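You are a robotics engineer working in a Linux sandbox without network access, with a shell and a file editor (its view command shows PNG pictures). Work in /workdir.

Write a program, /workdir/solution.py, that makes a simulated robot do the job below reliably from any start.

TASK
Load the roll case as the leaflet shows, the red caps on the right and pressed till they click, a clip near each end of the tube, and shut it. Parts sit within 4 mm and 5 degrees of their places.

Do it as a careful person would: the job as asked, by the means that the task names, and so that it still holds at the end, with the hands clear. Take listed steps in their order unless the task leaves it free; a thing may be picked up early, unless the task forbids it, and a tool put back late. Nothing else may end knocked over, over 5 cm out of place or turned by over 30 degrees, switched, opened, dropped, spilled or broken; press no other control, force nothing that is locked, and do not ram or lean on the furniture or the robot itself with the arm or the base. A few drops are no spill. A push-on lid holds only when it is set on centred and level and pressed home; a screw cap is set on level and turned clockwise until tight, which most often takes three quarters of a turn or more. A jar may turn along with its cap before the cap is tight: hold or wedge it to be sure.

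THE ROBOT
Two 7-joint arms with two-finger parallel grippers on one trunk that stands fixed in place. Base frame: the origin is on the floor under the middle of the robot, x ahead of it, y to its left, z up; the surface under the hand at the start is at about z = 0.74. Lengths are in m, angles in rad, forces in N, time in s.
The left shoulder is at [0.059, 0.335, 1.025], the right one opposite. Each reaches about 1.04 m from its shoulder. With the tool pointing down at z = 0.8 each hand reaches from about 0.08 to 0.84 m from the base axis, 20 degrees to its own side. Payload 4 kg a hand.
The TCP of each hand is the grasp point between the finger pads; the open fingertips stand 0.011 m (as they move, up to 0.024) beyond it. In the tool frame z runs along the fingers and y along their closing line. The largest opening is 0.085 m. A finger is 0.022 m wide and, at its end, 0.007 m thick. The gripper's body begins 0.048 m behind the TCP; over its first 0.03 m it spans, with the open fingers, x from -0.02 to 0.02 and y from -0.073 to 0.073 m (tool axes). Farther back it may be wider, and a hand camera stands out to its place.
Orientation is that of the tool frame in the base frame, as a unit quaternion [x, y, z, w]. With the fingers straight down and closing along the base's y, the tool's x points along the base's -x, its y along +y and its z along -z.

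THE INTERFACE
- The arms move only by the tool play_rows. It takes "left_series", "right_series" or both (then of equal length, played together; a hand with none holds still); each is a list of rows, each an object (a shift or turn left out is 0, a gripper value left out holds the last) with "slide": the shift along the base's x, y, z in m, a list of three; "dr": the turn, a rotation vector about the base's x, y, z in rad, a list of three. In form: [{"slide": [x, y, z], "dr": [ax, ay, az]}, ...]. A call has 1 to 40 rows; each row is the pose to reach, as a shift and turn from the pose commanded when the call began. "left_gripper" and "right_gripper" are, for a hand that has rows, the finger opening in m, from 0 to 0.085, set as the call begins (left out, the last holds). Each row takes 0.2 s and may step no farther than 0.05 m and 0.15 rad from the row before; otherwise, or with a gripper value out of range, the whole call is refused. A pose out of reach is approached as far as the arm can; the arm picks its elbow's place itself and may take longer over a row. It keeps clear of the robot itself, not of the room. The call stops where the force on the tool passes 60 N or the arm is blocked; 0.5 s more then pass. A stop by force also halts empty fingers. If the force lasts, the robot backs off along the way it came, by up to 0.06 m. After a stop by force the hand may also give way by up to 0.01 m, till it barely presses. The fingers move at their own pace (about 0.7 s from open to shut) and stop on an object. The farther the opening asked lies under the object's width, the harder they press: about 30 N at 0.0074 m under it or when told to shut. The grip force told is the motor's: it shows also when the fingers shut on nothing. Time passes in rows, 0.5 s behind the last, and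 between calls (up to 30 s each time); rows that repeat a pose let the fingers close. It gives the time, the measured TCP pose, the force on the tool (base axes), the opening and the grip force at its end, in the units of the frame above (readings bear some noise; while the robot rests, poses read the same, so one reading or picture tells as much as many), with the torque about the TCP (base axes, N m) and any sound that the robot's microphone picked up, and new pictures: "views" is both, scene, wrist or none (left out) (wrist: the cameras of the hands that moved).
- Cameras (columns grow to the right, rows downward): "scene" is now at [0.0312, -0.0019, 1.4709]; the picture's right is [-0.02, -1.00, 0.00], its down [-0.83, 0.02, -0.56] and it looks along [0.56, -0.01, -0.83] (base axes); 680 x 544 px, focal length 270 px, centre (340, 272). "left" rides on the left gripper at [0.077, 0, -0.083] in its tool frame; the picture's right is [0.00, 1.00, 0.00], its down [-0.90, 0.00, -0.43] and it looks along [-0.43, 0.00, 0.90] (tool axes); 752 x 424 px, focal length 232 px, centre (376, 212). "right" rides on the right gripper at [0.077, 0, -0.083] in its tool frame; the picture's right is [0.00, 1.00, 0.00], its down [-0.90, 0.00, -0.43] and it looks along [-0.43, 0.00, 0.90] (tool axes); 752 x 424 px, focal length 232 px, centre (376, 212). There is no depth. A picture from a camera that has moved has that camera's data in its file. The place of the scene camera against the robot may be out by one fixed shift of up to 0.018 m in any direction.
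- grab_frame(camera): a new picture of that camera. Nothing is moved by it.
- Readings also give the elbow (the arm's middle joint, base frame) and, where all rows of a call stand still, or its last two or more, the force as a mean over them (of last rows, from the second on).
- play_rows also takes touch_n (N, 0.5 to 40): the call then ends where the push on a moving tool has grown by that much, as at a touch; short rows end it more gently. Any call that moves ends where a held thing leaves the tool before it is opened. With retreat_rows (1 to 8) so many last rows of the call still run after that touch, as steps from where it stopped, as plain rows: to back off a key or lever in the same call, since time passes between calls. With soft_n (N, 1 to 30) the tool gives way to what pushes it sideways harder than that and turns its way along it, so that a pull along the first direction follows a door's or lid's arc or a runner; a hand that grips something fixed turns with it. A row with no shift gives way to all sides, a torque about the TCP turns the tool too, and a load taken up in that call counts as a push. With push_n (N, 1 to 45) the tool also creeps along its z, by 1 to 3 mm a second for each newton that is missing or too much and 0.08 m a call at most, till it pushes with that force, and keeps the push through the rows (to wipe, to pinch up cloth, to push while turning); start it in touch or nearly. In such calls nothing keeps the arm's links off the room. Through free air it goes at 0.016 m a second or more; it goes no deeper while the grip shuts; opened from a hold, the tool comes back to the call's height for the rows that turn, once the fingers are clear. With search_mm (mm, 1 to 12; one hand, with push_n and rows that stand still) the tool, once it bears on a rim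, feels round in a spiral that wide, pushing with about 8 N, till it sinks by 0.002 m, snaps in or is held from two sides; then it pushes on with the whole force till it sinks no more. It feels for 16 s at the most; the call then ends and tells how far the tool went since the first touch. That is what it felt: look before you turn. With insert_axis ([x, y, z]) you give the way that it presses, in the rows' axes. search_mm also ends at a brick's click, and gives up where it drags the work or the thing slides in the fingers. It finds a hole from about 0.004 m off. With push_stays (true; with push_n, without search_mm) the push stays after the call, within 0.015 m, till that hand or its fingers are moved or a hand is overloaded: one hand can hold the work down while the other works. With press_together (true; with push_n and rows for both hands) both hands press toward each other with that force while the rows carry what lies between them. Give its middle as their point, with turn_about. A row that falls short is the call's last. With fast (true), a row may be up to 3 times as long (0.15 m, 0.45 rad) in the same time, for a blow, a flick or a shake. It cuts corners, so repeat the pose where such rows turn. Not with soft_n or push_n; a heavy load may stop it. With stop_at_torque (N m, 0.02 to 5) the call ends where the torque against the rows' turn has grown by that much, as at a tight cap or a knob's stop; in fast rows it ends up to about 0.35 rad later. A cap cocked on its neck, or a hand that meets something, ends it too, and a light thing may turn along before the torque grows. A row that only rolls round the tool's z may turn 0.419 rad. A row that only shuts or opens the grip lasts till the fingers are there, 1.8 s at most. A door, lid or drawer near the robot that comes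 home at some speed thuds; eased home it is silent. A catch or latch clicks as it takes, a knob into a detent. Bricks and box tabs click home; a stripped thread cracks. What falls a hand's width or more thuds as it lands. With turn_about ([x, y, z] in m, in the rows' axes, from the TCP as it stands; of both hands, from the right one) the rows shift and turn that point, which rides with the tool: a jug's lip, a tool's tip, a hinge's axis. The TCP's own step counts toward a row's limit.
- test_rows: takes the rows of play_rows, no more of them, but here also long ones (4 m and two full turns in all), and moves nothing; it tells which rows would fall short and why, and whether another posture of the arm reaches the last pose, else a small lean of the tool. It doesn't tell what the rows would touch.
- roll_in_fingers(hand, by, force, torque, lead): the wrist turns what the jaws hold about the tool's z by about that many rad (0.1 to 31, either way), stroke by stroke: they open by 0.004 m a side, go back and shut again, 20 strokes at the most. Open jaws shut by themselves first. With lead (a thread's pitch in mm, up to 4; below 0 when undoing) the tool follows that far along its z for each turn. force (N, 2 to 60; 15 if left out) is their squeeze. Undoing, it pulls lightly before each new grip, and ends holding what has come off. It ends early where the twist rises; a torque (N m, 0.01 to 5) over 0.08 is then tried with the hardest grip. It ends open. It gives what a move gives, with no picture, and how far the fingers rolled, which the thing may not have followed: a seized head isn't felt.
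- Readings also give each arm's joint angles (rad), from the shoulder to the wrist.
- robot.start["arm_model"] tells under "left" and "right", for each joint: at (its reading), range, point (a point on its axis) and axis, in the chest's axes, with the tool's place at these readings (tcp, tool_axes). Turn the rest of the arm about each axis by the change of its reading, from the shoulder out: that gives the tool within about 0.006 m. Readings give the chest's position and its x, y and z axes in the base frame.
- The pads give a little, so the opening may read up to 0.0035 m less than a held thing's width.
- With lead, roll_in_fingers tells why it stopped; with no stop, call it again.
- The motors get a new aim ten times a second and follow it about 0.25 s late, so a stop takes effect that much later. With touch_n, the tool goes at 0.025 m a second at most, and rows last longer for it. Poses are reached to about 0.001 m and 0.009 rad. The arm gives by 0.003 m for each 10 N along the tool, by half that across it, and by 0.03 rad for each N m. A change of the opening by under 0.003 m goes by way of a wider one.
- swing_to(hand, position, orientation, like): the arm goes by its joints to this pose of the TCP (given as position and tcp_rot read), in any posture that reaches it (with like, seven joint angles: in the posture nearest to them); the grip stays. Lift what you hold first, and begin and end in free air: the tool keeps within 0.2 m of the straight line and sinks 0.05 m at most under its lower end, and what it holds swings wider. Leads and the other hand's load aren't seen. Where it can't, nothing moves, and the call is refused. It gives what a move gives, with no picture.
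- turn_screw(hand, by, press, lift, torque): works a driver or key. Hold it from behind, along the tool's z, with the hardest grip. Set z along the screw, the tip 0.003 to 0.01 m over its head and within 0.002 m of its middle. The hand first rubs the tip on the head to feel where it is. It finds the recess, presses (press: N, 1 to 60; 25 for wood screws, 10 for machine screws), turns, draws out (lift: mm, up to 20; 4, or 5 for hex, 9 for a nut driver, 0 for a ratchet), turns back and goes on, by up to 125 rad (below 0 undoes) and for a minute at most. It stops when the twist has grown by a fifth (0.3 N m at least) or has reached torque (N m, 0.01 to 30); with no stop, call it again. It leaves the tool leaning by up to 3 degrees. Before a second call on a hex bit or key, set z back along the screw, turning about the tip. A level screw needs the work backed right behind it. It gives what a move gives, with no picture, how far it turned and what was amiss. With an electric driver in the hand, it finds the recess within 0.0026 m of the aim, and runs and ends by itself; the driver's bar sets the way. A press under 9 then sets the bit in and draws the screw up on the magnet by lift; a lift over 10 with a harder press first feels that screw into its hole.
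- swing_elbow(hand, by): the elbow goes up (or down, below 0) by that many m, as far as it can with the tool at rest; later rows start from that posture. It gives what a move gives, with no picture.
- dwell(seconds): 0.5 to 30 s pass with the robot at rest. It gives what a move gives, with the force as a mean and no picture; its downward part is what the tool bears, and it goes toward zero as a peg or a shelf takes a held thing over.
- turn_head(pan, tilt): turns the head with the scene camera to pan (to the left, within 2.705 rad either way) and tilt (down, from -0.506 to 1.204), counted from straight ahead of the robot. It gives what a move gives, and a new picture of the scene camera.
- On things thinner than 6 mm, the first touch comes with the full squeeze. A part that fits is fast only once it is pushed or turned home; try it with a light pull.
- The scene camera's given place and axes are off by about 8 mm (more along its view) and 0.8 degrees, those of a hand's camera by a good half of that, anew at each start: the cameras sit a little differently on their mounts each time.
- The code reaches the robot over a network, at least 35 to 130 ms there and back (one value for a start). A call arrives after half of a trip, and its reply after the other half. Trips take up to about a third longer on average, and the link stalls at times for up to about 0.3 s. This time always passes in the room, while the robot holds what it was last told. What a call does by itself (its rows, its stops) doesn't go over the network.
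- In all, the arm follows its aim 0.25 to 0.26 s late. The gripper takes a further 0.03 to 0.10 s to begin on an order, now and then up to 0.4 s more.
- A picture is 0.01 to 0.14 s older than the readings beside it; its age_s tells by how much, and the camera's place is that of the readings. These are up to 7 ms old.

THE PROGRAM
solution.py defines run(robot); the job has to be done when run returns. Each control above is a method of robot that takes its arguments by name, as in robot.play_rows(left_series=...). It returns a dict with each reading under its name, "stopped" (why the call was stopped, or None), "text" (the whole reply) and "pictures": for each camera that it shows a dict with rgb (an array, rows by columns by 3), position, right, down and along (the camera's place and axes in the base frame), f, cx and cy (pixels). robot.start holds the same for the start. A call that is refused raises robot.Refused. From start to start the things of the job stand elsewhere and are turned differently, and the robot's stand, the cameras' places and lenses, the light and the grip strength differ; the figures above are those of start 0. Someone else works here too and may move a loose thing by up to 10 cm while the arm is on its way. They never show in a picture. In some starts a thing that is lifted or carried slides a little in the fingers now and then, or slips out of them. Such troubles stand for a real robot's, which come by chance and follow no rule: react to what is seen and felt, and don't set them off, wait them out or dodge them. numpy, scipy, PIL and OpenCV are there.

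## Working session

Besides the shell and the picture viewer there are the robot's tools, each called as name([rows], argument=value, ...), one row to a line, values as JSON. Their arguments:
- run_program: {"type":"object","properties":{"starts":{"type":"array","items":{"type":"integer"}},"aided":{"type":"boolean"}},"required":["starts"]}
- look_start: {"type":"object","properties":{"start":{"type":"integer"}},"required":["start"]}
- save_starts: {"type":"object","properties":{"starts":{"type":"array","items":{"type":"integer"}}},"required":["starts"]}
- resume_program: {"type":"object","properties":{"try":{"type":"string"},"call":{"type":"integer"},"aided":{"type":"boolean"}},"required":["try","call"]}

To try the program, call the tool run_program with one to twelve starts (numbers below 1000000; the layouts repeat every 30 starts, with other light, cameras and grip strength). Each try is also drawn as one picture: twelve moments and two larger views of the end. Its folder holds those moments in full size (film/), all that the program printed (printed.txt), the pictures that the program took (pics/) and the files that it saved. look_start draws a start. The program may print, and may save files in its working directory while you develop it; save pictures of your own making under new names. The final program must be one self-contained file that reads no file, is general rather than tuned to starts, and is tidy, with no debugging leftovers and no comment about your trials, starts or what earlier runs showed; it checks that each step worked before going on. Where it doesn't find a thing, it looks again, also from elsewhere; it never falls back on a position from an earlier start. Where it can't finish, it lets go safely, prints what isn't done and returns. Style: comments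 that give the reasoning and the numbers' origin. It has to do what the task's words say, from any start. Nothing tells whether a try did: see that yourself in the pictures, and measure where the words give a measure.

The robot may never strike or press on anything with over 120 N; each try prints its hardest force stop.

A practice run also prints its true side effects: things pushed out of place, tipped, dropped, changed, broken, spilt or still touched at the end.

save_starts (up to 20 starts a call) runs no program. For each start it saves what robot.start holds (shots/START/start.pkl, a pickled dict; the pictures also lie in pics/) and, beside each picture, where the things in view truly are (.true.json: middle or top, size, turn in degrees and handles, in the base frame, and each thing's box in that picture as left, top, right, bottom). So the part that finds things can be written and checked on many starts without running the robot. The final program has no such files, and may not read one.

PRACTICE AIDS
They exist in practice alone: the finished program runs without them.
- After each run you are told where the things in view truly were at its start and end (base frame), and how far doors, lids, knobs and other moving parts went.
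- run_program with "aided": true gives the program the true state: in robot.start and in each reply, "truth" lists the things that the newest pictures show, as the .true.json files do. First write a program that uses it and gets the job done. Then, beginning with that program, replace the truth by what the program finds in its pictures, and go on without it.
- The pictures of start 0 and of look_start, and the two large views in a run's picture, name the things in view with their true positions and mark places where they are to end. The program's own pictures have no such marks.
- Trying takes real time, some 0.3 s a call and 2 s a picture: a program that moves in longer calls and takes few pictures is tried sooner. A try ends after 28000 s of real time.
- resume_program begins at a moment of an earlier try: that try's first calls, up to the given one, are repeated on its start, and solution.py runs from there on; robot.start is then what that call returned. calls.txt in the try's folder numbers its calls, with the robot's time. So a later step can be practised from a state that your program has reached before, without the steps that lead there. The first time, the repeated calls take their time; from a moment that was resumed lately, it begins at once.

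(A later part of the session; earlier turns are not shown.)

resume_program(try="007_start0", call=29, aided=true)

```text
start 0: the program ran to its end; ended at 102 s after 42 calls; force stops 0; side effects: none; picture: runs/010_start0/film.png
truly, at the start (base frame, m): roll case middle [0.582, -0.036, 0.774], turned -88.0 degrees; clear film roll middle [0.57, 0.298, 0.762], turned -78.0 degrees; aluminium foil roll middle [0.585, 0.23, 0.762], turned -78.0 degrees; parchment roll middle [0.555, 0.367, 0.763], turned -78.0 degrees; roll spindle middle [0.559, -0.266, 0.764], turned -86.0 degrees; roll spindle middle [0.563, -0.314, 0.764], turned -86.0 degrees; roll spindle middle [0.567, -0.362, 0.764], turned -86.0 degrees; guide tube middle [0.571, -0.41, 0.764], turned -86.0 degrees; guide clip middle [0.405, 0.076, 0.759], turned -90.0 degrees; guide clip middle [0.405, 0.03, 0.759], turned -90.0 degrees; spindle cap middle [0.41, -0.009, 0.754], turned -163.0 degrees; spindle cap middle [0.421, -0.081, 0.754], turned 11.0 degrees; spindle cap middle [0.344, -0.142, 0.75], turned 175.0 degrees; roll case lid middle [0.74, -0.03, 0.917], turned to 112.0 degrees (shut 0.0, open 112.0); roll tray middle [0.57, 0.298, 0.745], turned -78.0 degrees; spindle tray middle [0.565, -0.337, 0.752], turned -86.0 degrees
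truly, at the end (base frame, m): roll case middle [0.582, -0.036, 0.774], turned -88.0 degrees; clear film roll middle [0.57, 0.298, 0.762], turned -78.0 degrees; aluminium foil roll middle [0.585, 0.23, 0.762], turned -78.0 degrees; parchment roll middle [0.66, -0.037, 0.776], turned 2.0 degrees; roll spindle middle [0.66, -0.011, 0.777], turned 178.0 degrees; roll spindle middle [0.563, -0.314, 0.764], turned -86.0 degrees; roll spindle middle [0.567, -0.362, 0.764], turned -86.0 degrees; guide tube middle [0.571, -0.41, 0.764], turned -86.0 degrees; guide clip middle [0.405, 0.076, 0.759], turned -90.0 degrees; guide clip middle [0.405, 0.03, 0.759], turned -90.0 degrees; spindle cap middle [0.41, -0.009, 0.754], turned -163.0 degrees; spindle cap middle [0.421, -0.081, 0.754], turned 11.0 degrees; spindle cap middle [0.344, -0.142, 0.75], turned 175.0 degrees; roll case lid middle [0.74, -0.03, 0.917], turned to 112.0 degrees (shut 0.0, open 112.0); roll tray middle [0.57, 0.298, 0.745], turned -78.0 degrees; spindle tray middle [0.565, -0.337, 0.752], turned -86.0 degrees
truly, parts that move: roll case lid turns from 0 (shut) to 112 (open) degrees: 112 at the start, 112 to 112 on the way, 112 at the end
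0.2] M [-0.01, 0.04, 0.01] g 0.0406 0.1  J [0.6, 0.8, 0.4, 1.7, -0.4, 0.3, 1.6]
       roll case [ 0.  0. 34.] -88.0 0
       parchment roll [77.9 -3.9 36. ] 2.0 90
       roll spindle [78.3 32.1 37. ] 178.0 93
l 90.6 [0.6477 0.1726 0.7968] e [ 0.5 -1.5 -0.1] 0.26 F [-1.5, 0.0, 0.3] M [0.15, 0.01, -0.06] g 0.0255 29.9  J [0.6, 0.8, 0.4, 1.7, -0.4, 0.3, 1.6]
l 92.1 [0.6477 0.1726 0.7958] e [ 0.4 -1.5  0.7] 0.08 F [0.0, 0.2, 2.1] M [0.01, 0.01, -0.01] g 0.0255 29.9  J [0.6, 0.8, 0.4, 1.7, -0.4, 0.3, 1.6]
       roll case [ 0.  0. 34.] -88.0 0
       parchment roll [77.9 -3.9 36. ] 2.0 90
       roll spindle [79.3 32.  38. ] 178.0 93
l 93.9 [0.6477 0.1726 0.7948] e [ 0.5 -1.5  0.8] 0.1 F [0.1, 0.1, 2.8] M [-0.09, 0.0, -0.02] g 0.0255 29.7  J [0.6, 0.8, 0.4, 1.7, -0.4, 0.3, 1.6]
       roll case [ 0.  0. 34.] -88.0 0
       parchment roll [77.9 -3.9 36. ] 2.0 90
       roll spindle [79.3 32.  40. ] 179.0 92
l 95.8 [0.6477 0.1726 0.7938] e [ 0.5 -1.5  1.4] 0.25 F [-0.8, 0.3, 3.4] M [-0.11, -0.06, -0.06] g 0.0255 29.5  J [0.6, 0.8, 0.4, 1.7, -0.4, 0.3, 1.6]
       roll case [ 0.  0. 34.] -88.0 0
       parchment roll [77.9 -3.9 36. ] 2.0 90
       roll spindle [79.3 32.  41. ] -180.0 91
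l 97.5 [0.6477 0.1726 0.7928] e [ 0.5 -1.5  1.9] 0.24 F [-1.1, -1.0, 2.9] M [-0.12, -0.02, -0.05] g 0.0251 29.6  J [0.6, 0.8, 0.4, 1.7, -0.4, 0.3, 1.6]
       roll case [ 0.  0. 34.] -88.0 0
       parchment roll [77.9 -3.9 36. ] 2.0 90
       roll spindle [79.3 32.  42. ] -179.0 91
   ! ["stopped in row 3 (left hand): the force on the tool changed by as much as was asked; the commanded pose now lies on the row's line, as far along as the tool got"]
l 99.3 [0.649  0.1396 0.7938] e [-0.4 21.5  0.7] 0.47 F [-0.9, 1.5, 3.1] M [0.08, 0.0, 0.03] g 0.0251 29.5 STOP J [0.6, 0.8, 0.4, 1.7, -0.4, 0.3, 1.5]
       roll case [ 0.  0. 34.] -88.0 0
       parchment roll [77.9 -3.9 36. ] 2.0 90
       roll spindle [78.9 22.1 42. ] -179.0 91
l 100.5 [0.6486 0.1611 0.7945] e [-0.1  0.2 -1. ] 0.58 F [-1.2, 1.5, 0.5] M [0.02, -0.01, 0.01] g 0.0401 0.0  J [0.6, 0.8, 0.4, 1.7, -0.4, 0.3, 1.5]
l 101.5 [0.6486 0.1611 0.8745] e [-1.4  0.5 -1.5] 0.75 F [-0.3, 0.0, -1.1] M [-0.02, -0.05, -0.04] g 0.0401 0.0  J [0.7, 0.7, 0.5, 1.7, -0.3, 0.5, 1.5]
       roll case [ 0.  0. 34.] -88.0 0
       parchment roll [77.9 -3.9 36. ] 2.0 90
       roll spindle [78.9 22.1 37. ] 178.0 93
       roll case [ 0.  0. 34.] -88.0 0
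       parchment roll [77.9 -3.9 36. ] 2.0 90
       roll spindle [78.9 22.1 37. ] 178.0 93
```

```bash
cd /workdir; cat runs/010_start0/printed.txt | cut -c1-130 | head -40
```

```text
r 50.0 [ 0.35 -0.6   1.05] e [ 0.  -0.1 -0.2] 0.27 F [-0.1, -0.4, 0.6] M [0.01, 0.04, 0.0] g 0.0851 0.1  J [-1.6, 0.7, -1.6, 1.6, 
l 56.9 [0.42 0.4  0.92] e [-0.2 -0.6 -0.4] 0.11 F [1.0, 0.1, -0.6] M [0.08, -0.01, -0.01] g 0.0116 29.6  J [0.1, 0.3, 0.4, 2.0, -0
    inhand [146.4  -0.2  13.8] [0.42, 0.253, 0.906] -180.0 90 [0.888, 0.924]
l 58.9 [0.6368 0.4419 0.8921] e [ 3.  -0.1 -0.6] 0.25 F [-0.1, -0.5, -1.2] M [0.08, 0.01, -0.01] g 0.0116 29.5  J [0.1, 0.6, 0.3, 
    inhand [1.471e+02 1.000e-01 1.260e+01] [0.651, 0.298, 0.86] 170.0 98 [0.818, 0.902]
r 64.9 [0.5683 0.0636 0.87  ] e [ 0.  -1.1  0.4] 0.07 F [0.6, -1.0, 0.4] M [-0.01, 0.01, -0.01] g 0.0851 0.1  J [0.4, 0.9, -0.7, 1
l 66.6 [0.6368 0.4419 0.8421] e [ 0.9 -0.7 -0.2] 0.25 F [-0.1, -1.0, -1.5] M [0.06, 0.0, 0.02] g 0.0116 29.5  J [0.0, 0.6, 0.2, 1.
       roll case [ 0.  0. 34.] -88.0 0
       parchment roll [78.1  0.1 36. ] 2.0 90
       roll spindle [ 78.5 331.3  70. ] 170.0 98
l 68.3 [0.6376 0.4201 0.839 ] e [ 0.9 -0.4 -0.4] 0.09 F [-0.6, 0.0, -1.0] M [0.07, 0.0, -0.07] g 0.0116 30.3  J [0.1, 0.7, 0.3, 1.
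       roll case [ 0.  0. 34.] -88.0 0
       parchment roll [78.1  0.1 36. ] 2.0 90
       roll spindle [ 78.7 309.3  66. ] 170.0 98
l 70.2 [0.6387 0.3904 0.8348] e [ 0.7 -1.6 -0.1] 0.09 F [-0.4, -0.6, -0.6] M [0.06, 0.04, -0.03] g 0.0116 29.9  J [0.2, 0.7, 0.3, 
       roll case [ 0.  0. 34.] -88.0 0
       parchment roll [78.1  0.1 36. ] 2.0 90
       roll spindle [ 78.5 279.3  62. ] 170.0 98
r 72.0 [ 0.5758 -0.1363  0.87  ] e [-1.4 -0.5 -1.1] 0.3 F [-0.1, -0.7, 1.3] M [-0.02, 0.03, -0.01] g 0.0851 0.0  J [-0.1, 0.7, -0.
l 74.6 [0.6405 0.3415 0.8262] e [ 0.3 -2.2 -1.4] 0.14 F [0.1, -0.1, -0.5] M [0.04, 0.01, 0.01] g 0.0116 29.6  J [0.3, 0.7, 0.4, 1.
       roll case [ 0.  0. 34.] -88.0 0
       parchment roll [78.1  0.1 36. ] 2.0 90
       roll spindle [ 78.7 229.2  54. ] 171.0 98
l 77.8 [0.6428 0.2819 0.8269] e [-0.6 -1.1 -0.7] 0.43 F [0.1, 0.8, -0.2] M [0.03, 0.01, 0.03] g 0.0116 29.9  J [0.5, 0.7, 0.5, 1.8
       roll case [ 0.  0. 34.] -88.0 0
       parchment roll [77.8 -5.9 40. ] 1.0 92
       roll spindle [ 78.4 170.2  55. ] 171.0 98
l 81.5 [0.6454 0.2132 0.8187] e [ 1.  -1.5 -0.9] 0.28 F [0.4, -0.1, -1.2] M [0.17, 0.02, -0.01] g 0.0116 29.9  J [0.7, 0.8, 0.5, 1
       roll case [ 0.  0. 34.] -88.0 0
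       parchment roll [77.9 -4.9 41. ] 1.0 93
       roll spindle [ 78.8 101.1  50. ] 172.0 96
l 84.7 [0.6474 0.1577 0.8145] e [-0.4 -0.3 -1.1] 0.16 F [-0.3, -0.1, -0.8] M [0.16, 0.04, 0.0] g 0.0116 29.9  J [0.8, 0.8, 0.6, 1.
       roll case [ 0.  0. 34.] -88.0 0
       parchment roll [76.9 -4.9 42. ] 1.0 93
       roll spindle [77.8 46.1 47. ] 173.0 95
l 86.2 [0.6479 0.1445 0.7994] e [-0.9  0.  -0.3] 0.15 F [0.7, 0.3, -1.9] M [0.12, 0.0, 0.02] g 0.0116 29.5  J [0.7, 0.8, 0.5, 1.7,
       roll case [ 0.  0. 34.] -88.0 0
       parchment roll [76.9 -4.9 37. ] 2.0 91
       roll spindle [77.3 32.1 40. ] 178.0 93
l 87.7 [0.6479 0.1445 0.7994] e [-0.7 -0.2  0.1] 0.24 F [0.2, 0.0, -0.2] M [-0.01, 0.01, -0.01] g 0.0406 0.1  J [0.7, 0.8, 0.5, 1.
```

```bash
cd /workdir; ls; ls dev runs; cat dev/xb.py; cat solution.py
```

```text
dev
pics
runs
shots
solution.py
start0
dev:
__pycache__
a.png
b.png
ba0.py
base.py
cal0.pkl
geo.py
kin.py
leaflet.png
sheet0.png
sheet1.png
sheet2.png
sheet3.png
sheet4.png
sum.py
sum.txt
up.py
xb.py

runs:
002_start1
004_start0
005_start0
006_start0
007_start0
008_start0
009_start0
010_start0
import numpy as np, math, pickle, os
from scipy.spatial.transform import Rotation as Rot
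from PIL import Image
A=np.array
DOWN=np.diag([-1.,1,-1])
def rot(ax,deg):
    ax={'x':[1,0,0],'y':[0,1,0],'z':[0,0,1]}[ax] if isinstance(ax,str) else ax
    ax=A(ax,float); return Rot.from_rotvec(ax/np.linalg.norm(ax)*math.radians(deg)).as_matrix()
KNOWN=('time_s','left_','right_','chest','head pan','left joints','right joints')
class B:
    def __init__(s,robot):
        s.r=robot; s.last=dict(robot.start); s.cmd={}
        for h in('left','right'): s.cmd[h]=s.pose(h)
    def pose(s,h): return A(s.last[h+'_position']),Rot.from_quat(s.last[h+'_tcp_rot']).as_matrix()
    def upd(s,r):
        s.last.update(r)
        ex=[l for l in r['text'].split('\n') if not l.startswith(KNOWN)]
        if ex: print('   !',ex)
        return r
    def path(s,h,way,step=0.04,turn=0.14):
        p0,R0=s.cmd[h]; out=[]
        for p,R in way:
            p=p0 if p is None else A(p,float); R=R0 if R is None else R
            w=Rot.from_matrix(R@R0.T).as_rotvec()
            n=max(1,math.ceil(np.linalg.norm(p-p0)/step),math.ceil(np.linalg.norm(w)/turn))
            out+=[(p0+(p-p0)*k/n,Rot.from_rotvec(w*k/n).as_matrix()@R0) for k in range(1,n+1)]
            p0,R0=p,R
        return out
    def rows(s,h,P):
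        p0,R0=s.cmd[h]
        return [{'slide':(p-p0).tolist(),'dr':Rot.from_matrix(R@R0.T).as_rotvec().tolist()} for p,R in P]
    def go(s,h,way,grip=None,step=0.04,hold=0,turn=0.14,**kw):
        P=s.path(h,way,step,turn); P+=[P[-1]]*hold
        while P:
            Q,P=P[:20 if len(P)>40 else 40],P[20 if len(P)>40 else 40:]
            a={h+'_series':s.rows(h,Q)}
            if grip is not None: a[h+'_gripper']=grip
            r=s.upd(s.r.play_rows(**a,**kw))
            p,R=Q[-1]; q,M=s.pose(h)
            s.cmd[h]=(q,M) if r['stopped'] or np.linalg.norm(q-p)>0.008 else (p,R)
            print(h[0],'%.1f'%r['time_s'],p.round(4),'e',((q-p)*1000).round(1),round(math.degrees(Rot.from_matrix(M@R.T).magnitude()),2),'F',r[h+'_ft_force'],'M',r[h+'_moment'],'g',r[h+'_finger_gap'],r[h+'_finger_force'],'STOP' if r['stopped'] else '','J',np.round(r[h+'_joint angles'],1).tolist())
            if r['stopped']: break
        return r
    def move(s,h,p=None,R=None,**kw): return s.go(h,[(p,R)],**kw)
    def at(s,h,p,R,d,**kw): return s.move(h,A(p)-R[:,2]*d,R,**kw)
    def rel(s,h,d,**kw): return s.move(h,s.cmd[h][0]+d,None,**kw)
    def weigh(s,t=2):
        r=s.upd(s.r.dwell(seconds=t)); print('  dwell',[(r[h+'_ft_force'],r[h+'_moment']) for h in('left','right')]); return r
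    def snap(s,c,name=None):
        r=s.r.grab_frame(camera=c); p=r['pictures'][c]; s.truth=r.get('truth')
        if name:
            Image.fromarray(p['rgb']).save(name+'.png'); p['tool']=s.pose(c) if c!='scene' else None; pickle.dump(p,open(name+'.pkl','wb'))
        return p
    def tell(s,*names):
        T=s.truth['things'] if isinstance(s.truth,dict) else s.truth
        for t in T:
            if any(n in t['name'] for n in names): print('    T',{k:v for k,v in t.items() if k not in('box','size')})
    def thing(s,name,near,cam='scene'):
        s.snap(cam); c=[t for t in s.truth if t['name']==name]
        return min(c,key=lambda t:np.linalg.norm(A(t['centre'])-near)) if c else None
    def inhand(s,h,name,cam=None):
        p,R=s.pose(h); t=s.thing(name,p,cam or h)
        if t: print('    inhand',((A(t['centre'])-p)@R*1000).round(1),t['centre'],t['yaw'],t['tilt'],t['foot_top_z'])
import sys; sys.path.insert(0,'/workdir/dev')
from xb import *
def run(robot):
    b=B(robot); ih=lambda:b.inhand('left','roll spindle','scene')
    C=A([0.582,-0.036,0.74]); Y=rot('z',2.15)
    def at(x,y,z): return C+Y@A([x,y,z])/1000
    def st(cam='scene',name=None):
        b.snap(cam,name)
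        for t in b.truth:
            if t['name'] in('parchment roll','roll case') or t['name']=='roll spindle' and t['centre'][1]>-0.2: print('      ',t['name'],((A(t['centre'])-C)@Y*1000).round(1),t['yaw'],t['tilt'])
    def pose(s,zw,th,lean=25,x=79,L=326.5,d=0.015):
        t=math.radians(th); u=A([0,-math.cos(t),-math.sin(t)])
        tip=A([x,160,zw])+u*(s-2); g=tip-u*L
        R=Y@rot('x',th)@rot('y',-lean)@rot('z',90)@DOWN
        return at(*g)-R[:,2]*d,R
    b.move('right',[0.35,-0.6,1.05],rot('z',-30)@DOWN)
    R=rot('z',90)@DOWN
    b.go('left',[([0.42,-0.27,0.92],R),([0.42,0.4,0.92],R)]); ih()
    p,R=pose(8,44,8)
    b.go('left',[(p+[0,0,0.05],R)]); ih()
    b.go('right',[([0.45,-0.2,1.0],rot('z',-90)@DOWN),(at(20,60,130),rot('y',-20)@rot('z',-90)@DOWN),(at(-10,100,130),rot('y',-20)@rot('z',-60)@DOWN)])
    b.go('left',[(p,R)],step=0.01); st('right','i0')
    for s,zw in((30,44),(60,44),(110,45),(170,53),(240,56),(296,58),(310,45)):
        th=min(8,math.degrees((zw-31)/s))
        r=b.go('left',[pose(s,zw,th)],touch_n=8,step=0.02); st('right',f'i{s}')
        if r['stopped']: return
        if s==60: b.go('right',[(at(-10,-100,130),rot('y',-20)@rot('z',-60)@DOWN)])
    b.move('left',grip=0.04); st('right','j0')
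    p,R=pose(310,45,0,L=354,d=0.013)
    b.go('left',[(p,R)],step=0.01); st('left','j1')
    b.move('left',grip=0.0)
    for z in (44,43,42,41):
        b.go('left',[pose(310,z,0,L=354,d=0.013)],step=0.01,hold=4); st('right',f'j2{z}')
    b.go('left',[pose(343,42,0,L=354,d=0.013)],step=0.01,touch_n=6); st('right','j3')
    b.move('left',grip=0.04); b.rel('left',[0,0,0.08]); st('left','j4'); st()
```

```bash
cd /workdir; cat dev/geo.py dev/kin.py dev/up.py; cat dev/sum.txt | head -60
```

```text
import numpy as np,pickle,json,cv2
from PIL import Image
A=np.array
def load(f):
    if f.endswith('.pkl'): return pickle.load(open(f,'rb'))
    p={k:(A(v) if isinstance(v,list) else v) for k,v in json.load(open(f[:-4]+'.json')).items()}; p['rgb']=A(Image.open(f).convert('RGB')); return p
def ray(p,u,v):
    d=p['along']+p['right']*(u-p['cx'])/p['f']+p['down']*(v-p['cy'])/p['f']; return d/np.linalg.norm(d)
def tri(obs):
    M=np.zeros((3,3));b=np.zeros(3)
    for p,u,v in obs:
        d=ray(p,u,v);Q=np.eye(3)-np.outer(d,d);M+=Q;b+=Q@p['position']
    return np.linalg.solve(M,b)
def proj(p,X):
    d=A(X)-p['position']; z=d@p['along']
    return np.stack([p['cx']+p['f']*(d@p['right'])/z,p['cy']+p['f']*(d@p['down'])/z],-1)
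def warp(p,o,ex,ey,w,h):
    g=o+np.arange(w)[None,:,None]*ex+np.arange(h)[:,None,None]*ey
    uv=proj(p,g).astype(np.float32)-0.5
    return cv2.remap(p['rgb'],uv[...,0],uv[...,1],cv2.INTER_CUBIC)
from scipy.spatial.transform import Rotation as Rot
def rz(deg): return Rot.from_euler('z',deg,degrees=True).as_matrix()
def fix(p,c):
    M=np.c_[p['right'],p['down'],p['along']];q=dict(p);q['position']=p['position']+M@c[:3]/1000
    M=M@Rot.from_rotvec(c[3:6]/1000).as_matrix();q['right'],q['down'],q['along']=M.T;return q
def ortho(p,O,Y,o,ex,ey,w,h,s=4,grid=10,gam=0.7):
    """o,w,h in mm in frame (O,Y); ex,ey unit; s px/mm"""
    o=A(o,float);ex=A(ex,float);ey=A(ey,float)
    im=warp(p,O+Y@o/1000,Y@ex/1000/s,Y@ey/1000/s,int(w*s),int(h*s))
    im=(255*(im/255.)**gam).astype(np.uint8)
    for ax,(e,n) in enumerate(((ex,w),(ey,h))):
        k=int(np.argmax(abs(e)));a=o[k];sg=e[k]
        for v in range(-1000,1000,grid):
            t=(v-a)*sg*s
            if 0<=t<n*s:
                t=int(round(t))
                if ax==0:
                    im[::7,t:t+1]=(0,255,255); cv2.putText(im,str(v),(t+1,10),0,0.33,(255,255,0))
                else:
                    im[t:t+1,::7]=(0,255,255); cv2.putText(im,str(v),(0,t-1),0,0.33,(255,255,0))
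    return im
def show(ims,cols=1,out='/workdir/dev/a.png'):
    w=max(i.shape[1] for i in ims);h=max(i.shape[0] for i in ims)
    W=Image.new('RGB',(w*cols,h*((len(ims)+cols-1)//cols)))
    for k,i in enumerate(ims): W.paste(Image.fromarray(i),(w*(k%cols),h*(k//cols)))
    W.save(out)
def truth(s):
    T={}
    for c in ('scene','left','right'):
        for t in json.load(open(f'/workdir/shots/{s}/pics/000_{c}.true.json'))['things']:
            T[(t['name'],tuple(t['centre']))]=t
    return list(T.values())
import numpy as np,pickle,math
from scipy.spatial.transform import Rotation as Rot
A=np.array
DOWN=np.diag([-1.,1,-1])
def rv(w):
    t=math.sqrt(w[0]**2+w[1]**2+w[2]**2)
    if t<1e-12: return np.eye(3)
    x,y,z=w[0]/t,w[1]/t,w[2]/t;K=A([[0,-z,y],[z,0,-x],[-y,x,0]]);return np.eye(3)+math.sin(t)*K+(1-math.cos(t))*K@K
def rot(ax,deg):
    ax={'x':[1,0,0],'y':[0,1,0],'z':[0,0,1]}[ax] if isinstance(ax,str) else ax
    ax=A(ax,float); return rv(ax/np.linalg.norm(ax)*math.radians(deg))
class Kin:
    def __init__(s,start,h):
        m=start['arm_model'][h]; c=A(start['chest position'])
        s.at=A(m['at']);s.rng=A(m['range']);s.pt=A(m['point'])+c;s.ax=A(m['axis']);s.ax/=np.linalg.norm(s.ax,axis=1)[:,None];s.tcp=A(m['tcp'])+c;s.R=A(m['tool_axes']).T
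    def fk(s,q):
        R=np.eye(3);t=np.zeros(3);P=[];X=[]
        for i in range(7):
            p=R@s.pt[i]+t;a=R@s.ax[i];P.append(p);X.append(a)
            Q=rv(a*(q[i]-s.at[i]));R=Q@R;t=Q@(t-p)+p
        return R@s.tcp+t,R@s.R,A(P),A(X)
    def ik(s,p,R,q,it=60):
        q=A(q,float)
        for k in range(it):
            x,Q,P,X=s.fk(q)
            e=np.r_[p-x,0.3*Rot.from_matrix(R@Q.T).as_rotvec()]
            if np.linalg.norm(e)<2e-4: break
            J=np.r_[np.cross(X,x-P).T,0.3*X.T]
            d=J.T@np.linalg.solve(J@J.T+1e-4*np.eye(6),e)
            q=np.clip(q+d/max(1,abs(d).max()/0.3),s.rng[:,0],s.rng[:,1])
        return q,np.linalg.norm(e)
if __name__=='__main__':
    st=pickle.load(open('shots/0/start.pkl','rb'))
    k=Kin(st,'right')
    for q,p in (([0.086, 0.944, -1.082, 1.176, 0.806, 1.443, 2.093],[0.5486,-0.0365,0.9314]),([-0.192, 1.318, -0.991, 0.541, 0.948, 1.511, 2.887],[0.7604,-0.3325,0.8129]),([-0.737, 0.857, -1.129, 2.089, 1.03, 0.922, 2.142],[0.4206,-0.3319,0.8096])):
        print((k.fk(q)[0]-p)*1000)
    print(np.linalg.norm(np.diff(np.r_[k.pt,[k.tcp]],axis=0),axis=1))
    for h in('left','right'):
        k=Kin(st,h);x,R,P,X=k.fk(np.zeros(7));print(h,x.round(3),R.round(2),X.round(2))
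import sys
from PIL import Image
# up.py out scale rot cols files...
out,sc,ro,cols=sys.argv[1],float(sys.argv[2]),int(sys.argv[3]),int(sys.argv[4])
ims=[]
for f in sys.argv[5:]:
    box=None
    if ':' in f: f,b=f.split(':'); box=[int(v) for v in b.split(',')]
    im=Image.open(f).convert('RGB')
    if box: im=im.crop(box)
    im=im.rotate(ro,expand=True); ims.append(im.resize((int(im.width*sc),int(im.height*sc)),Image.LANCZOS))
w=max(i.width for i in ims);h=max(i.height for i in ims)
W=Image.new('RGB',(w*cols,h*((len(ims)+cols-1)//cols)))
for k,i in enumerate(ims): W.paste(i,(w*(k%cols),h*(k//cols)))
W.save(out)
--- 0
   aluminium foil roll [0.585, 0.23, 0.762] [0.037, 0.037, 0.3] -78.0 90  
   clear film roll [0.57, 0.298, 0.762] [0.037, 0.037, 0.3] -78.0 90  
   guide clip [0.405, 0.076, 0.759] [0.021, 0.022, 0.03] -90.0 0  
   guide clip [0.405, 0.03, 0.759] [0.021, 0.022, 0.03] -90.0 0  
   guide tube [0.571, -0.41, 0.764] [0.014, 0.014, 0.31] -86.0 90  
   parchment roll [0.555, 0.367, 0.763] [0.038, 0.038, 0.3] -78.0 90  
   roll case [0.582, -0.036, 0.774] [0.324, 0.218, 0.068] -88.0 0  
   roll case lid [0.74, -0.03, 0.917] None None None 112.0 [0.694, -0.032, 0.808]
   roll spindle [0.559, -0.266, 0.764] [0.026, 0.026, 0.356] -86.0 90  
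   roll spindle [0.563, -0.314, 0.764] [0.026, 0.026, 0.356] -86.0 90  
   roll spindle [0.567, -0.362, 0.764] [0.026, 0.026, 0.356] -86.0 90  
   roll tray [0.57, 0.298, 0.745] [0.22, 0.33, 0.011] -78.0 0  
   spindle cap [0.41, -0.009, 0.754] [0.026, 0.026, 0.02] -163.0 0  
   spindle cap [0.421, -0.081, 0.754] [0.026, 0.026, 0.02] 11.0 0  
   spindle cap [0.344, -0.142, 0.75] [0.026, 0.026, 0.02] 175.0 0  
   spindle tray [0.565, -0.337, 0.752] [0.21, 0.376, 0.025] -86.0 0  
--- 1
   aluminium foil roll [0.463, 0.184, 0.762] [0.037, 0.037, 0.3] -89.0 90  
   clear film roll [0.462, 0.254, 0.762] [0.037, 0.037, 0.3] -89.0 90  
   guide clip [0.312, 0.098, 0.755] [0.021, 0.022, 0.03] 152.0 0  
   guide clip [0.34, 0.011, 0.759] [0.021, 0.022, 0.03] 59.0 0  
   guide tube [0.549, -0.46, 0.764] [0.014, 0.014, 0.31] -83.0 90  
   parchment roll [0.461, 0.324, 0.763] [0.038, 0.038, 0.3] -89.0 90  
   roll case [0.57, -0.062, 0.774] [0.324, 0.218, 0.068] -103.0 0  
   roll case lid [0.724, -0.097, 0.917] None None None 112.0 [0.679, -0.087, 0.808]
   roll spindle [0.53, -0.317, 0.764] [0.026, 0.026, 0.356] -83.0 90  
   roll spindle [0.537, -0.365, 0.764] [0.026, 0.026, 0.356] -83.0 90  
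   roll spindle [0.543, -0.413, 0.764] [0.026, 0.026, 0.356] -83.0 90  
   roll tray [0.462, 0.254, 0.745] [0.22, 0.33, 0.011] -89.0 0  
   spindle cap [0.356, -0.072, 0.754] [0.026, 0.026, 0.02] 88.0 0  
   spindle cap [0.355, -0.12, 0.754] [0.026, 0.026, 0.02] 88.0 0  
   spindle cap [0.383, -0.227, 0.75] [0.026, 0.026, 0.02] -70.0 0  
   spindle tray [0.54, -0.388, 0.752] [0.21, 0.376, 0.025] -83.0 0  
--- 2
   aluminium foil roll [0.416, 0.283, 0.762] [0.037, 0.037, 0.3] -91.0 90  
   clear film roll [0.417, 0.353, 0.762] [0.037, 0.037, 0.3] -91.0 90  
   guide clip [0.255, 0.126, 0.759] [0.021, 0.022, 0.03] -90.0 0  
   guide clip [0.255, 0.08, 0.759] [0.021, 0.022, 0.03] -90.0 0  
   guide tube [0.452, -0.352, 0.764] [0.014, 0.014, 0.31] -86.0 90  
   parchment roll [0.418, 0.423, 0.763] [0.038, 0.038, 0.3] -91.0 90  
   roll case [0.443, 0.05, 0.774] [0.324, 0.218, 0.068] -92.0 0  
   roll case lid [0.602, 0.045, 0.917] None None None 112.0 [0.555, 0.046, 0.808]
   roll spindle [0.443, -0.208, 0.764] [0.026, 0.026, 0.356] -86.0 90  
   roll spindle [0.446, -0.256, 0.764] [0.026, 0.026, 0.356] -86.0 90  
   roll spindle [0.449, -0.304, 0.764] [0.026, 0.026, 0.356] -86.0 90  
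   roll tray [0.417, 0.353, 0.745] [0.22, 0.33, 0.011] -91.0 0  
   spindle cap [0.274, 0.033, 0.754] [0.026, 0.026, 0.02] 47.0 0  
   spindle cap [0.238, -0.057, 0.754] [0.026, 0.026, 0.02] -148.0 0  
   spindle cap [0.217, -0.144, 0.75] [0.026, 0.026, 0.02] -145.0 0  
   spindle tray [0.448, -0.28, 0.752] [0.21, 0.376, 0.025] -86.0 0  
--- 3
   aluminium foil roll [0.492, 0.13, 0.762] [0.037, 0.037, 0.3] -90.0 90  
   clear film roll [0.491, 0.2, 0.762] [0.037, 0.037, 0.3] -90.0 90  
   guide clip [0.304, 0.012, 0.755] [0.021, 0.022, 0.03] 101.0 0  
   guide clip [0.368, -0.062, 0.759] [0.021, 0.022, 0.03] -90.0 0  
   guide tube [0.53, -0.513, 0.764] [0.014, 0.014, 0.31] -96.0 90  
   parchment roll [0.49, 0.27, 0.763] [0.038, 0.038, 0.3] -90.0 90  
   roll case [0.577, -0.114, 0.774] [0.324, 0.218, 0.068] -79.0 0  
   roll case lid [0.733, -0.084, 0.917] None None None 112.0 [0.687, -0.092, 0.808]
```

View /workdir/dev/leaflet.png

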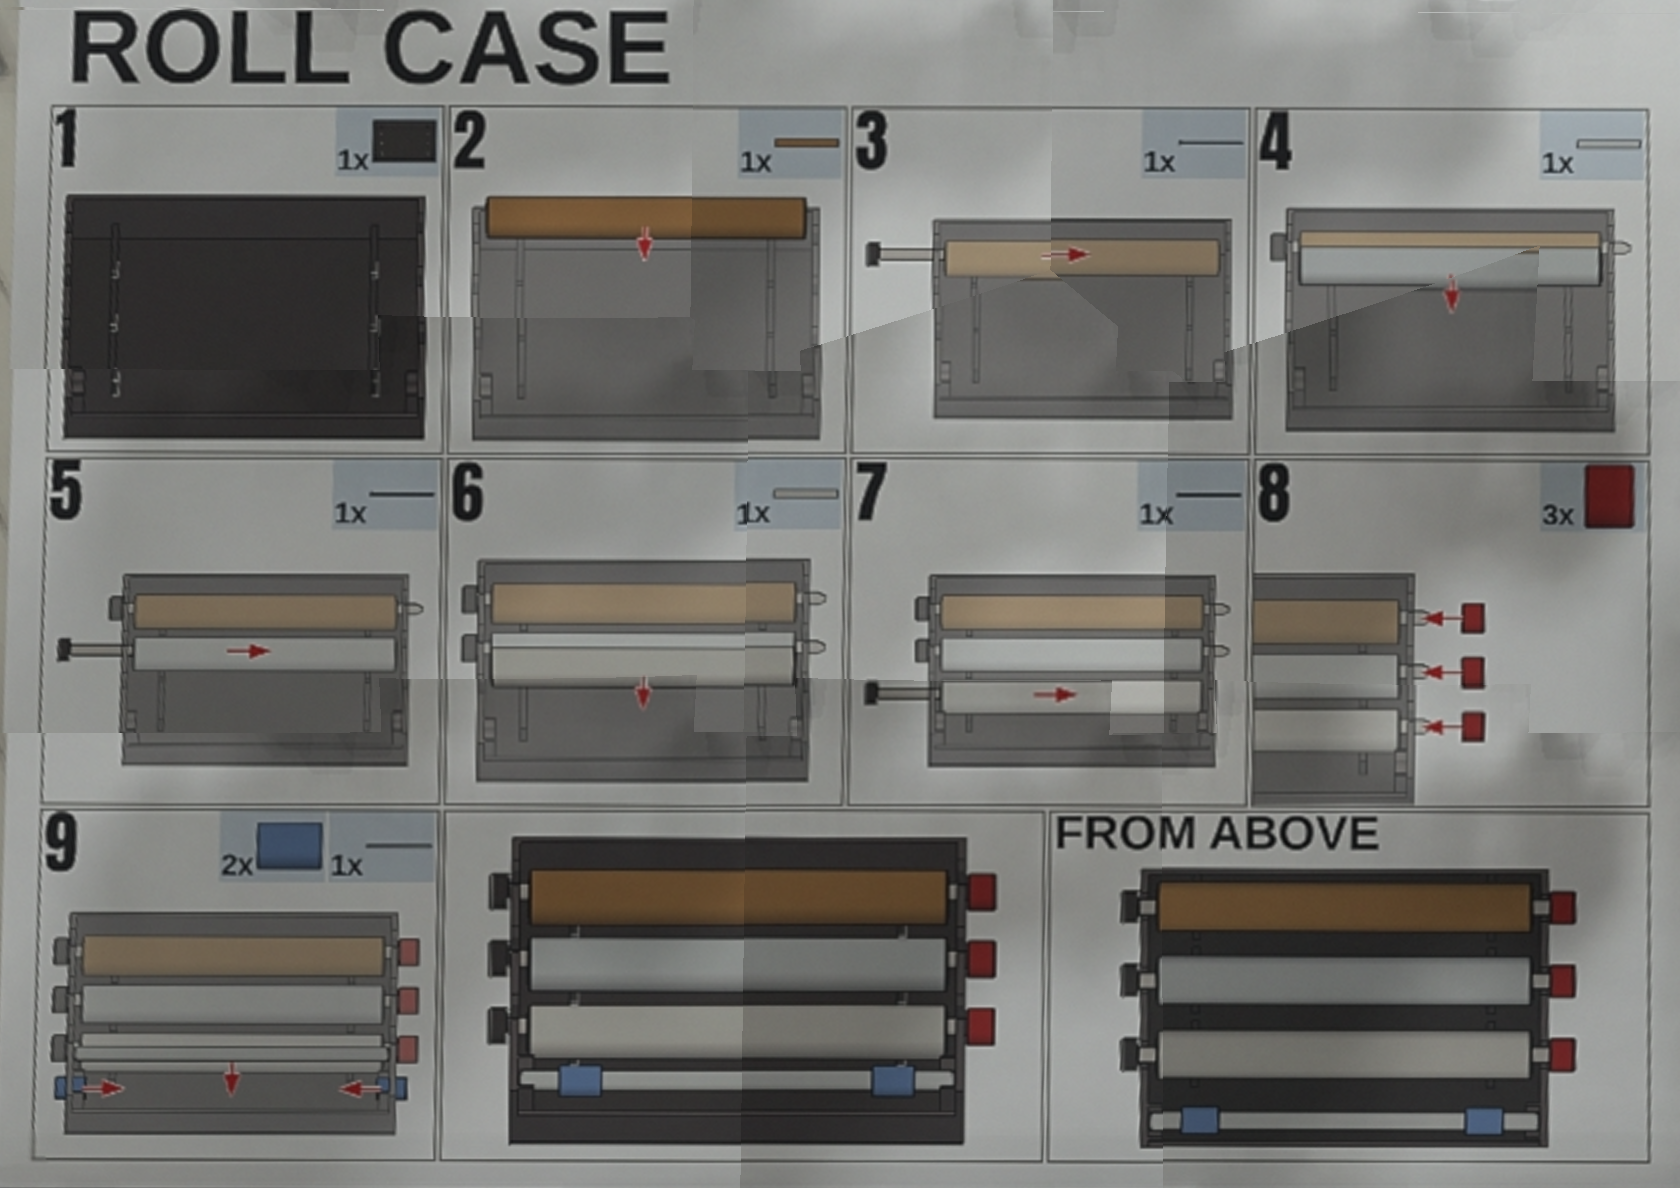

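View /workdir/start0/pics/000_scene.png

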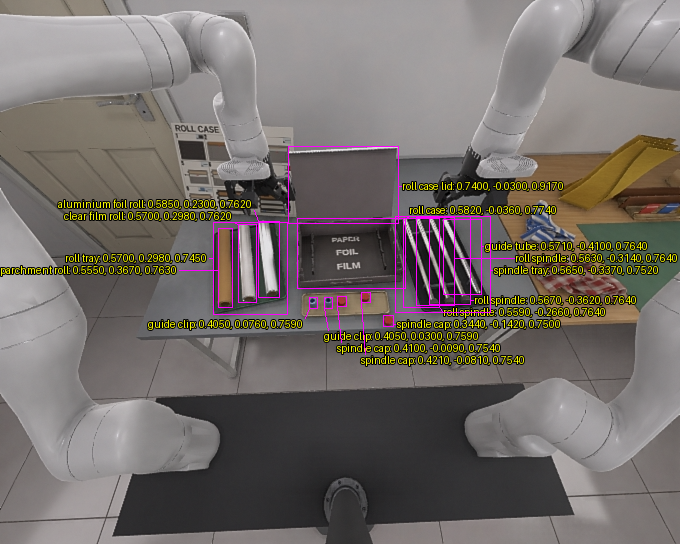

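```bash
cd /workdir; cat runs/010_start0/calls.txt | tail -50; cat runs/010_start0/printed.txt | tail -50
```

```text
22 32.4 s grab_frame
23 33.5 s play_rows
24 33.5 s grab_frame
25 35.5 s play_rows
26 38.0 s dwell
27 38.1 s grab_frame
28 38.3 s grab_frame
29 48.7 s dwell
30 50.0 s play_rows
31 56.9 s play_rows
32 57.0 s grab_frame
33 58.9 s play_rows
34 59.0 s grab_frame
35 64.9 s play_rows
36 66.6 s play_rows
37 66.7 s grab_frame
38 68.3 s play_rows
39 68.3 s grab_frame
40 70.2 s play_rows
41 70.3 s grab_frame
42 72.0 s play_rows
43 74.6 s play_rows
44 74.7 s grab_frame
45 77.8 s play_rows
46 77.8 s grab_frame
47 81.5 s play_rows
48 81.6 s grab_frame
49 84.7 s play_rows
50 84.7 s grab_frame
51 86.2 s play_rows
52 86.3 s grab_frame
53 87.7 s play_rows
54 87.7 s grab_frame
55 89.2 s play_rows
56 89.2 s grab_frame
57 90.6 s play_rows
58 92.1 s play_rows
59 92.2 s grab_frame
60 93.9 s play_rows
61 94.0 s grab_frame
62 95.8 s play_rows
63 95.8 s grab_frame
64 97.5 s play_rows
65 97.6 s grab_frame
66 99.3 s play_rows
67 99.3 s grab_frame
68 100.5 s play_rows
69 101.5 s play_rows
70 101.5 s grab_frame
71 101.7 s grab_frame
l 81.5 [0.6454 0.2132 0.8187] e [ 1.  -1.5 -0.9] 0.28 F [0.4, -0.1, -1.2] M [0.17, 0.02, -0.01] g 0.0116 29.9  J [0.7, 0.8, 0.5, 1.7, -0.4, 0.3, 1.6]
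       roll case [ 0.  0. 34.] -88.0 0
       parchment roll [77.9 -4.9 41. ] 1.0 93
       roll spindle [ 78.8 101.1  50. ] 172.0 96
l 84.7 [0.6474 0.1577 0.8145] e [-0.4 -0.3 -1.1] 0.16 F [-0.3, -0.1, -0.8] M [0.16, 0.04, 0.0] g 0.0116 29.9  J [0.8, 0.8, 0.6, 1.7, -0.4, 0.4, 1.5]
       roll case [ 0.  0. 34.] -88.0 0
       parchment roll [76.9 -4.9 42. ] 1.0 93
       roll spindle [77.8 46.1 47. ] 173.0 95
l 86.2 [0.6479 0.1445 0.7994] e [-0.9  0.  -0.3] 0.15 F [0.7, 0.3, -1.9] M [0.12, 0.0, 0.02] g 0.0116 29.5  J [0.7, 0.8, 0.5, 1.7, -0.4, 0.3, 1.5]
       roll case [ 0.  0. 34.] -88.0 0
       parchment roll [76.9 -4.9 37. ] 2.0 91
       roll spindle [77.3 32.1 40. ] 178.0 93
l 87.7 [0.6479 0.1445 0.7994] e [-0.7 -0.2  0.1] 0.24 F [0.2, 0.0, -0.2] M [-0.01, 0.01, -0.01] g 0.0406 0.1  J [0.7, 0.8, 0.5, 1.7, -0.4, 0.3, 1.5]
       roll case [ 0.  0. 34.] -88.0 0
       parchment roll [77.9 -3.9 36. ] 2.0 90
       roll spindle [78.3 32.1 37. ] 178.0 93
l 89.2 [0.6477 0.1726 0.7968] e [ 1.3 -1.3  0.4] 0.09 F [-0.4, 0.2, -0.2] M [-0.01, 0.04, 0.01] g 0.0406 0.1  J [0.6, 0.8, 0.4, 1.7, -0.4, 0.3, 1.6]
       roll case [ 0.  0. 34.] -88.0 0
       parchment roll [77.9 -3.9 36. ] 2.0 90
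       roll spindle [78.3 32.1 37. ] 178.0 93
l 90.6 [0.6477 0.1726 0.7968] e [ 0.5 -1.5 -0.1] 0.26 F [-1.5, 0.0, 0.3] M [0.15, 0.01, -0.06] g 0.0255 29.9  J [0.6, 0.8, 0.4, 1.7, -0.4, 0.3, 1.6]
l 92.1 [0.6477 0.1726 0.7958] e [ 0.4 -1.5  0.7] 0.08 F [0.0, 0.2, 2.1] M [0.01, 0.01, -0.01] g 0.0255 29.9  J [0.6, 0.8, 0.4, 1.7, -0.4, 0.3, 1.6]
       roll case [ 0.  0. 34.] -88.0 0
       parchment roll [77.9 -3.9 36. ] 2.0 90
       roll spindle [79.3 32.  38. ] 178.0 93
l 93.9 [0.6477 0.1726 0.7948] e [ 0.5 -1.5  0.8] 0.1 F [0.1, 0.1, 2.8] M [-0.09, 0.0, -0.02] g 0.0255 29.7  J [0.6, 0.8, 0.4, 1.7, -0.4, 0.3, 1.6]
       roll case [ 0.  0. 34.] -88.0 0
       parchment roll [77.9 -3.9 36. ] 2.0 90
       roll spindle [79.3 32.  40. ] 179.0 92
l 95.8 [0.6477 0.1726 0.7938] e [ 0.5 -1.5  1.4] 0.25 F [-0.8, 0.3, 3.4] M [-0.11, -0.06, -0.06] g 0.0255 29.5  J [0.6, 0.8, 0.4, 1.7, -0.4, 0.3, 1.6]
       roll case [ 0.  0. 34.] -88.0 0
       parchment roll [77.9 -3.9 36. ] 2.0 90
       roll spindle [79.3 32.  41. ] -180.0 91
l 97.5 [0.6477 0.1726 0.7928] e [ 0.5 -1.5  1.9] 0.24 F [-1.1, -1.0, 2.9] M [-0.12, -0.02, -0.05] g 0.0251 29.6  J [0.6, 0.8, 0.4, 1.7, -0.4, 0.3, 1.6]
       roll case [ 0.  0. 34.] -88.0 0
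       parchment roll [77.9 -3.9 36. ] 2.0 90
       roll spindle [79.3 32.  42. ] -179.0 91
   ! ["stopped in row 3 (left hand): the force on the tool changed by as much as was asked; the commanded pose now lies on the row's line, as far along as the tool got"]
l 99.3 [0.649  0.1396 0.7938] e [-0.4 21.5  0.7] 0.47 F [-0.9, 1.5, 3.1] M [0.08, 0.0, 0.03] g 0.0251 29.5 STOP J [0.6, 0.8, 0.4, 1.7, -0.4, 0.3, 1.5]
       roll case [ 0.  0. 34.] -88.0 0
       parchment roll [77.9 -3.9 36. ] 2.0 90
       roll spindle [78.9 22.1 42. ] -179.0 91
l 100.5 [0.6486 0.1611 0.7945] e [-0.1  0.2 -1. ] 0.58 F [-1.2, 1.5, 0.5] M [0.02, -0.01, 0.01] g 0.0401 0.0  J [0.6, 0.8, 0.4, 1.7, -0.4, 0.3, 1.5]
l 101.5 [0.6486 0.1611 0.8745] e [-1.4  0.5 -1.5] 0.75 F [-0.3, 0.0, -1.1] M [-0.02, -0.05, -0.04] g 0.0401 0.0  J [0.7, 0.7, 0.5, 1.7, -0.3, 0.5, 1.5]
       roll case [ 0.  0. 34.] -88.0 0
       parchment roll [77.9 -3.9 36. ] 2.0 90
       roll spindle [78.9 22.1 37. ] 178.0 93
       roll case [ 0.  0. 34.] -88.0 0
       parchment roll [77.9 -3.9 36. ] 2.0 90
       roll spindle [78.9 22.1 37. ] 178.0 93
```

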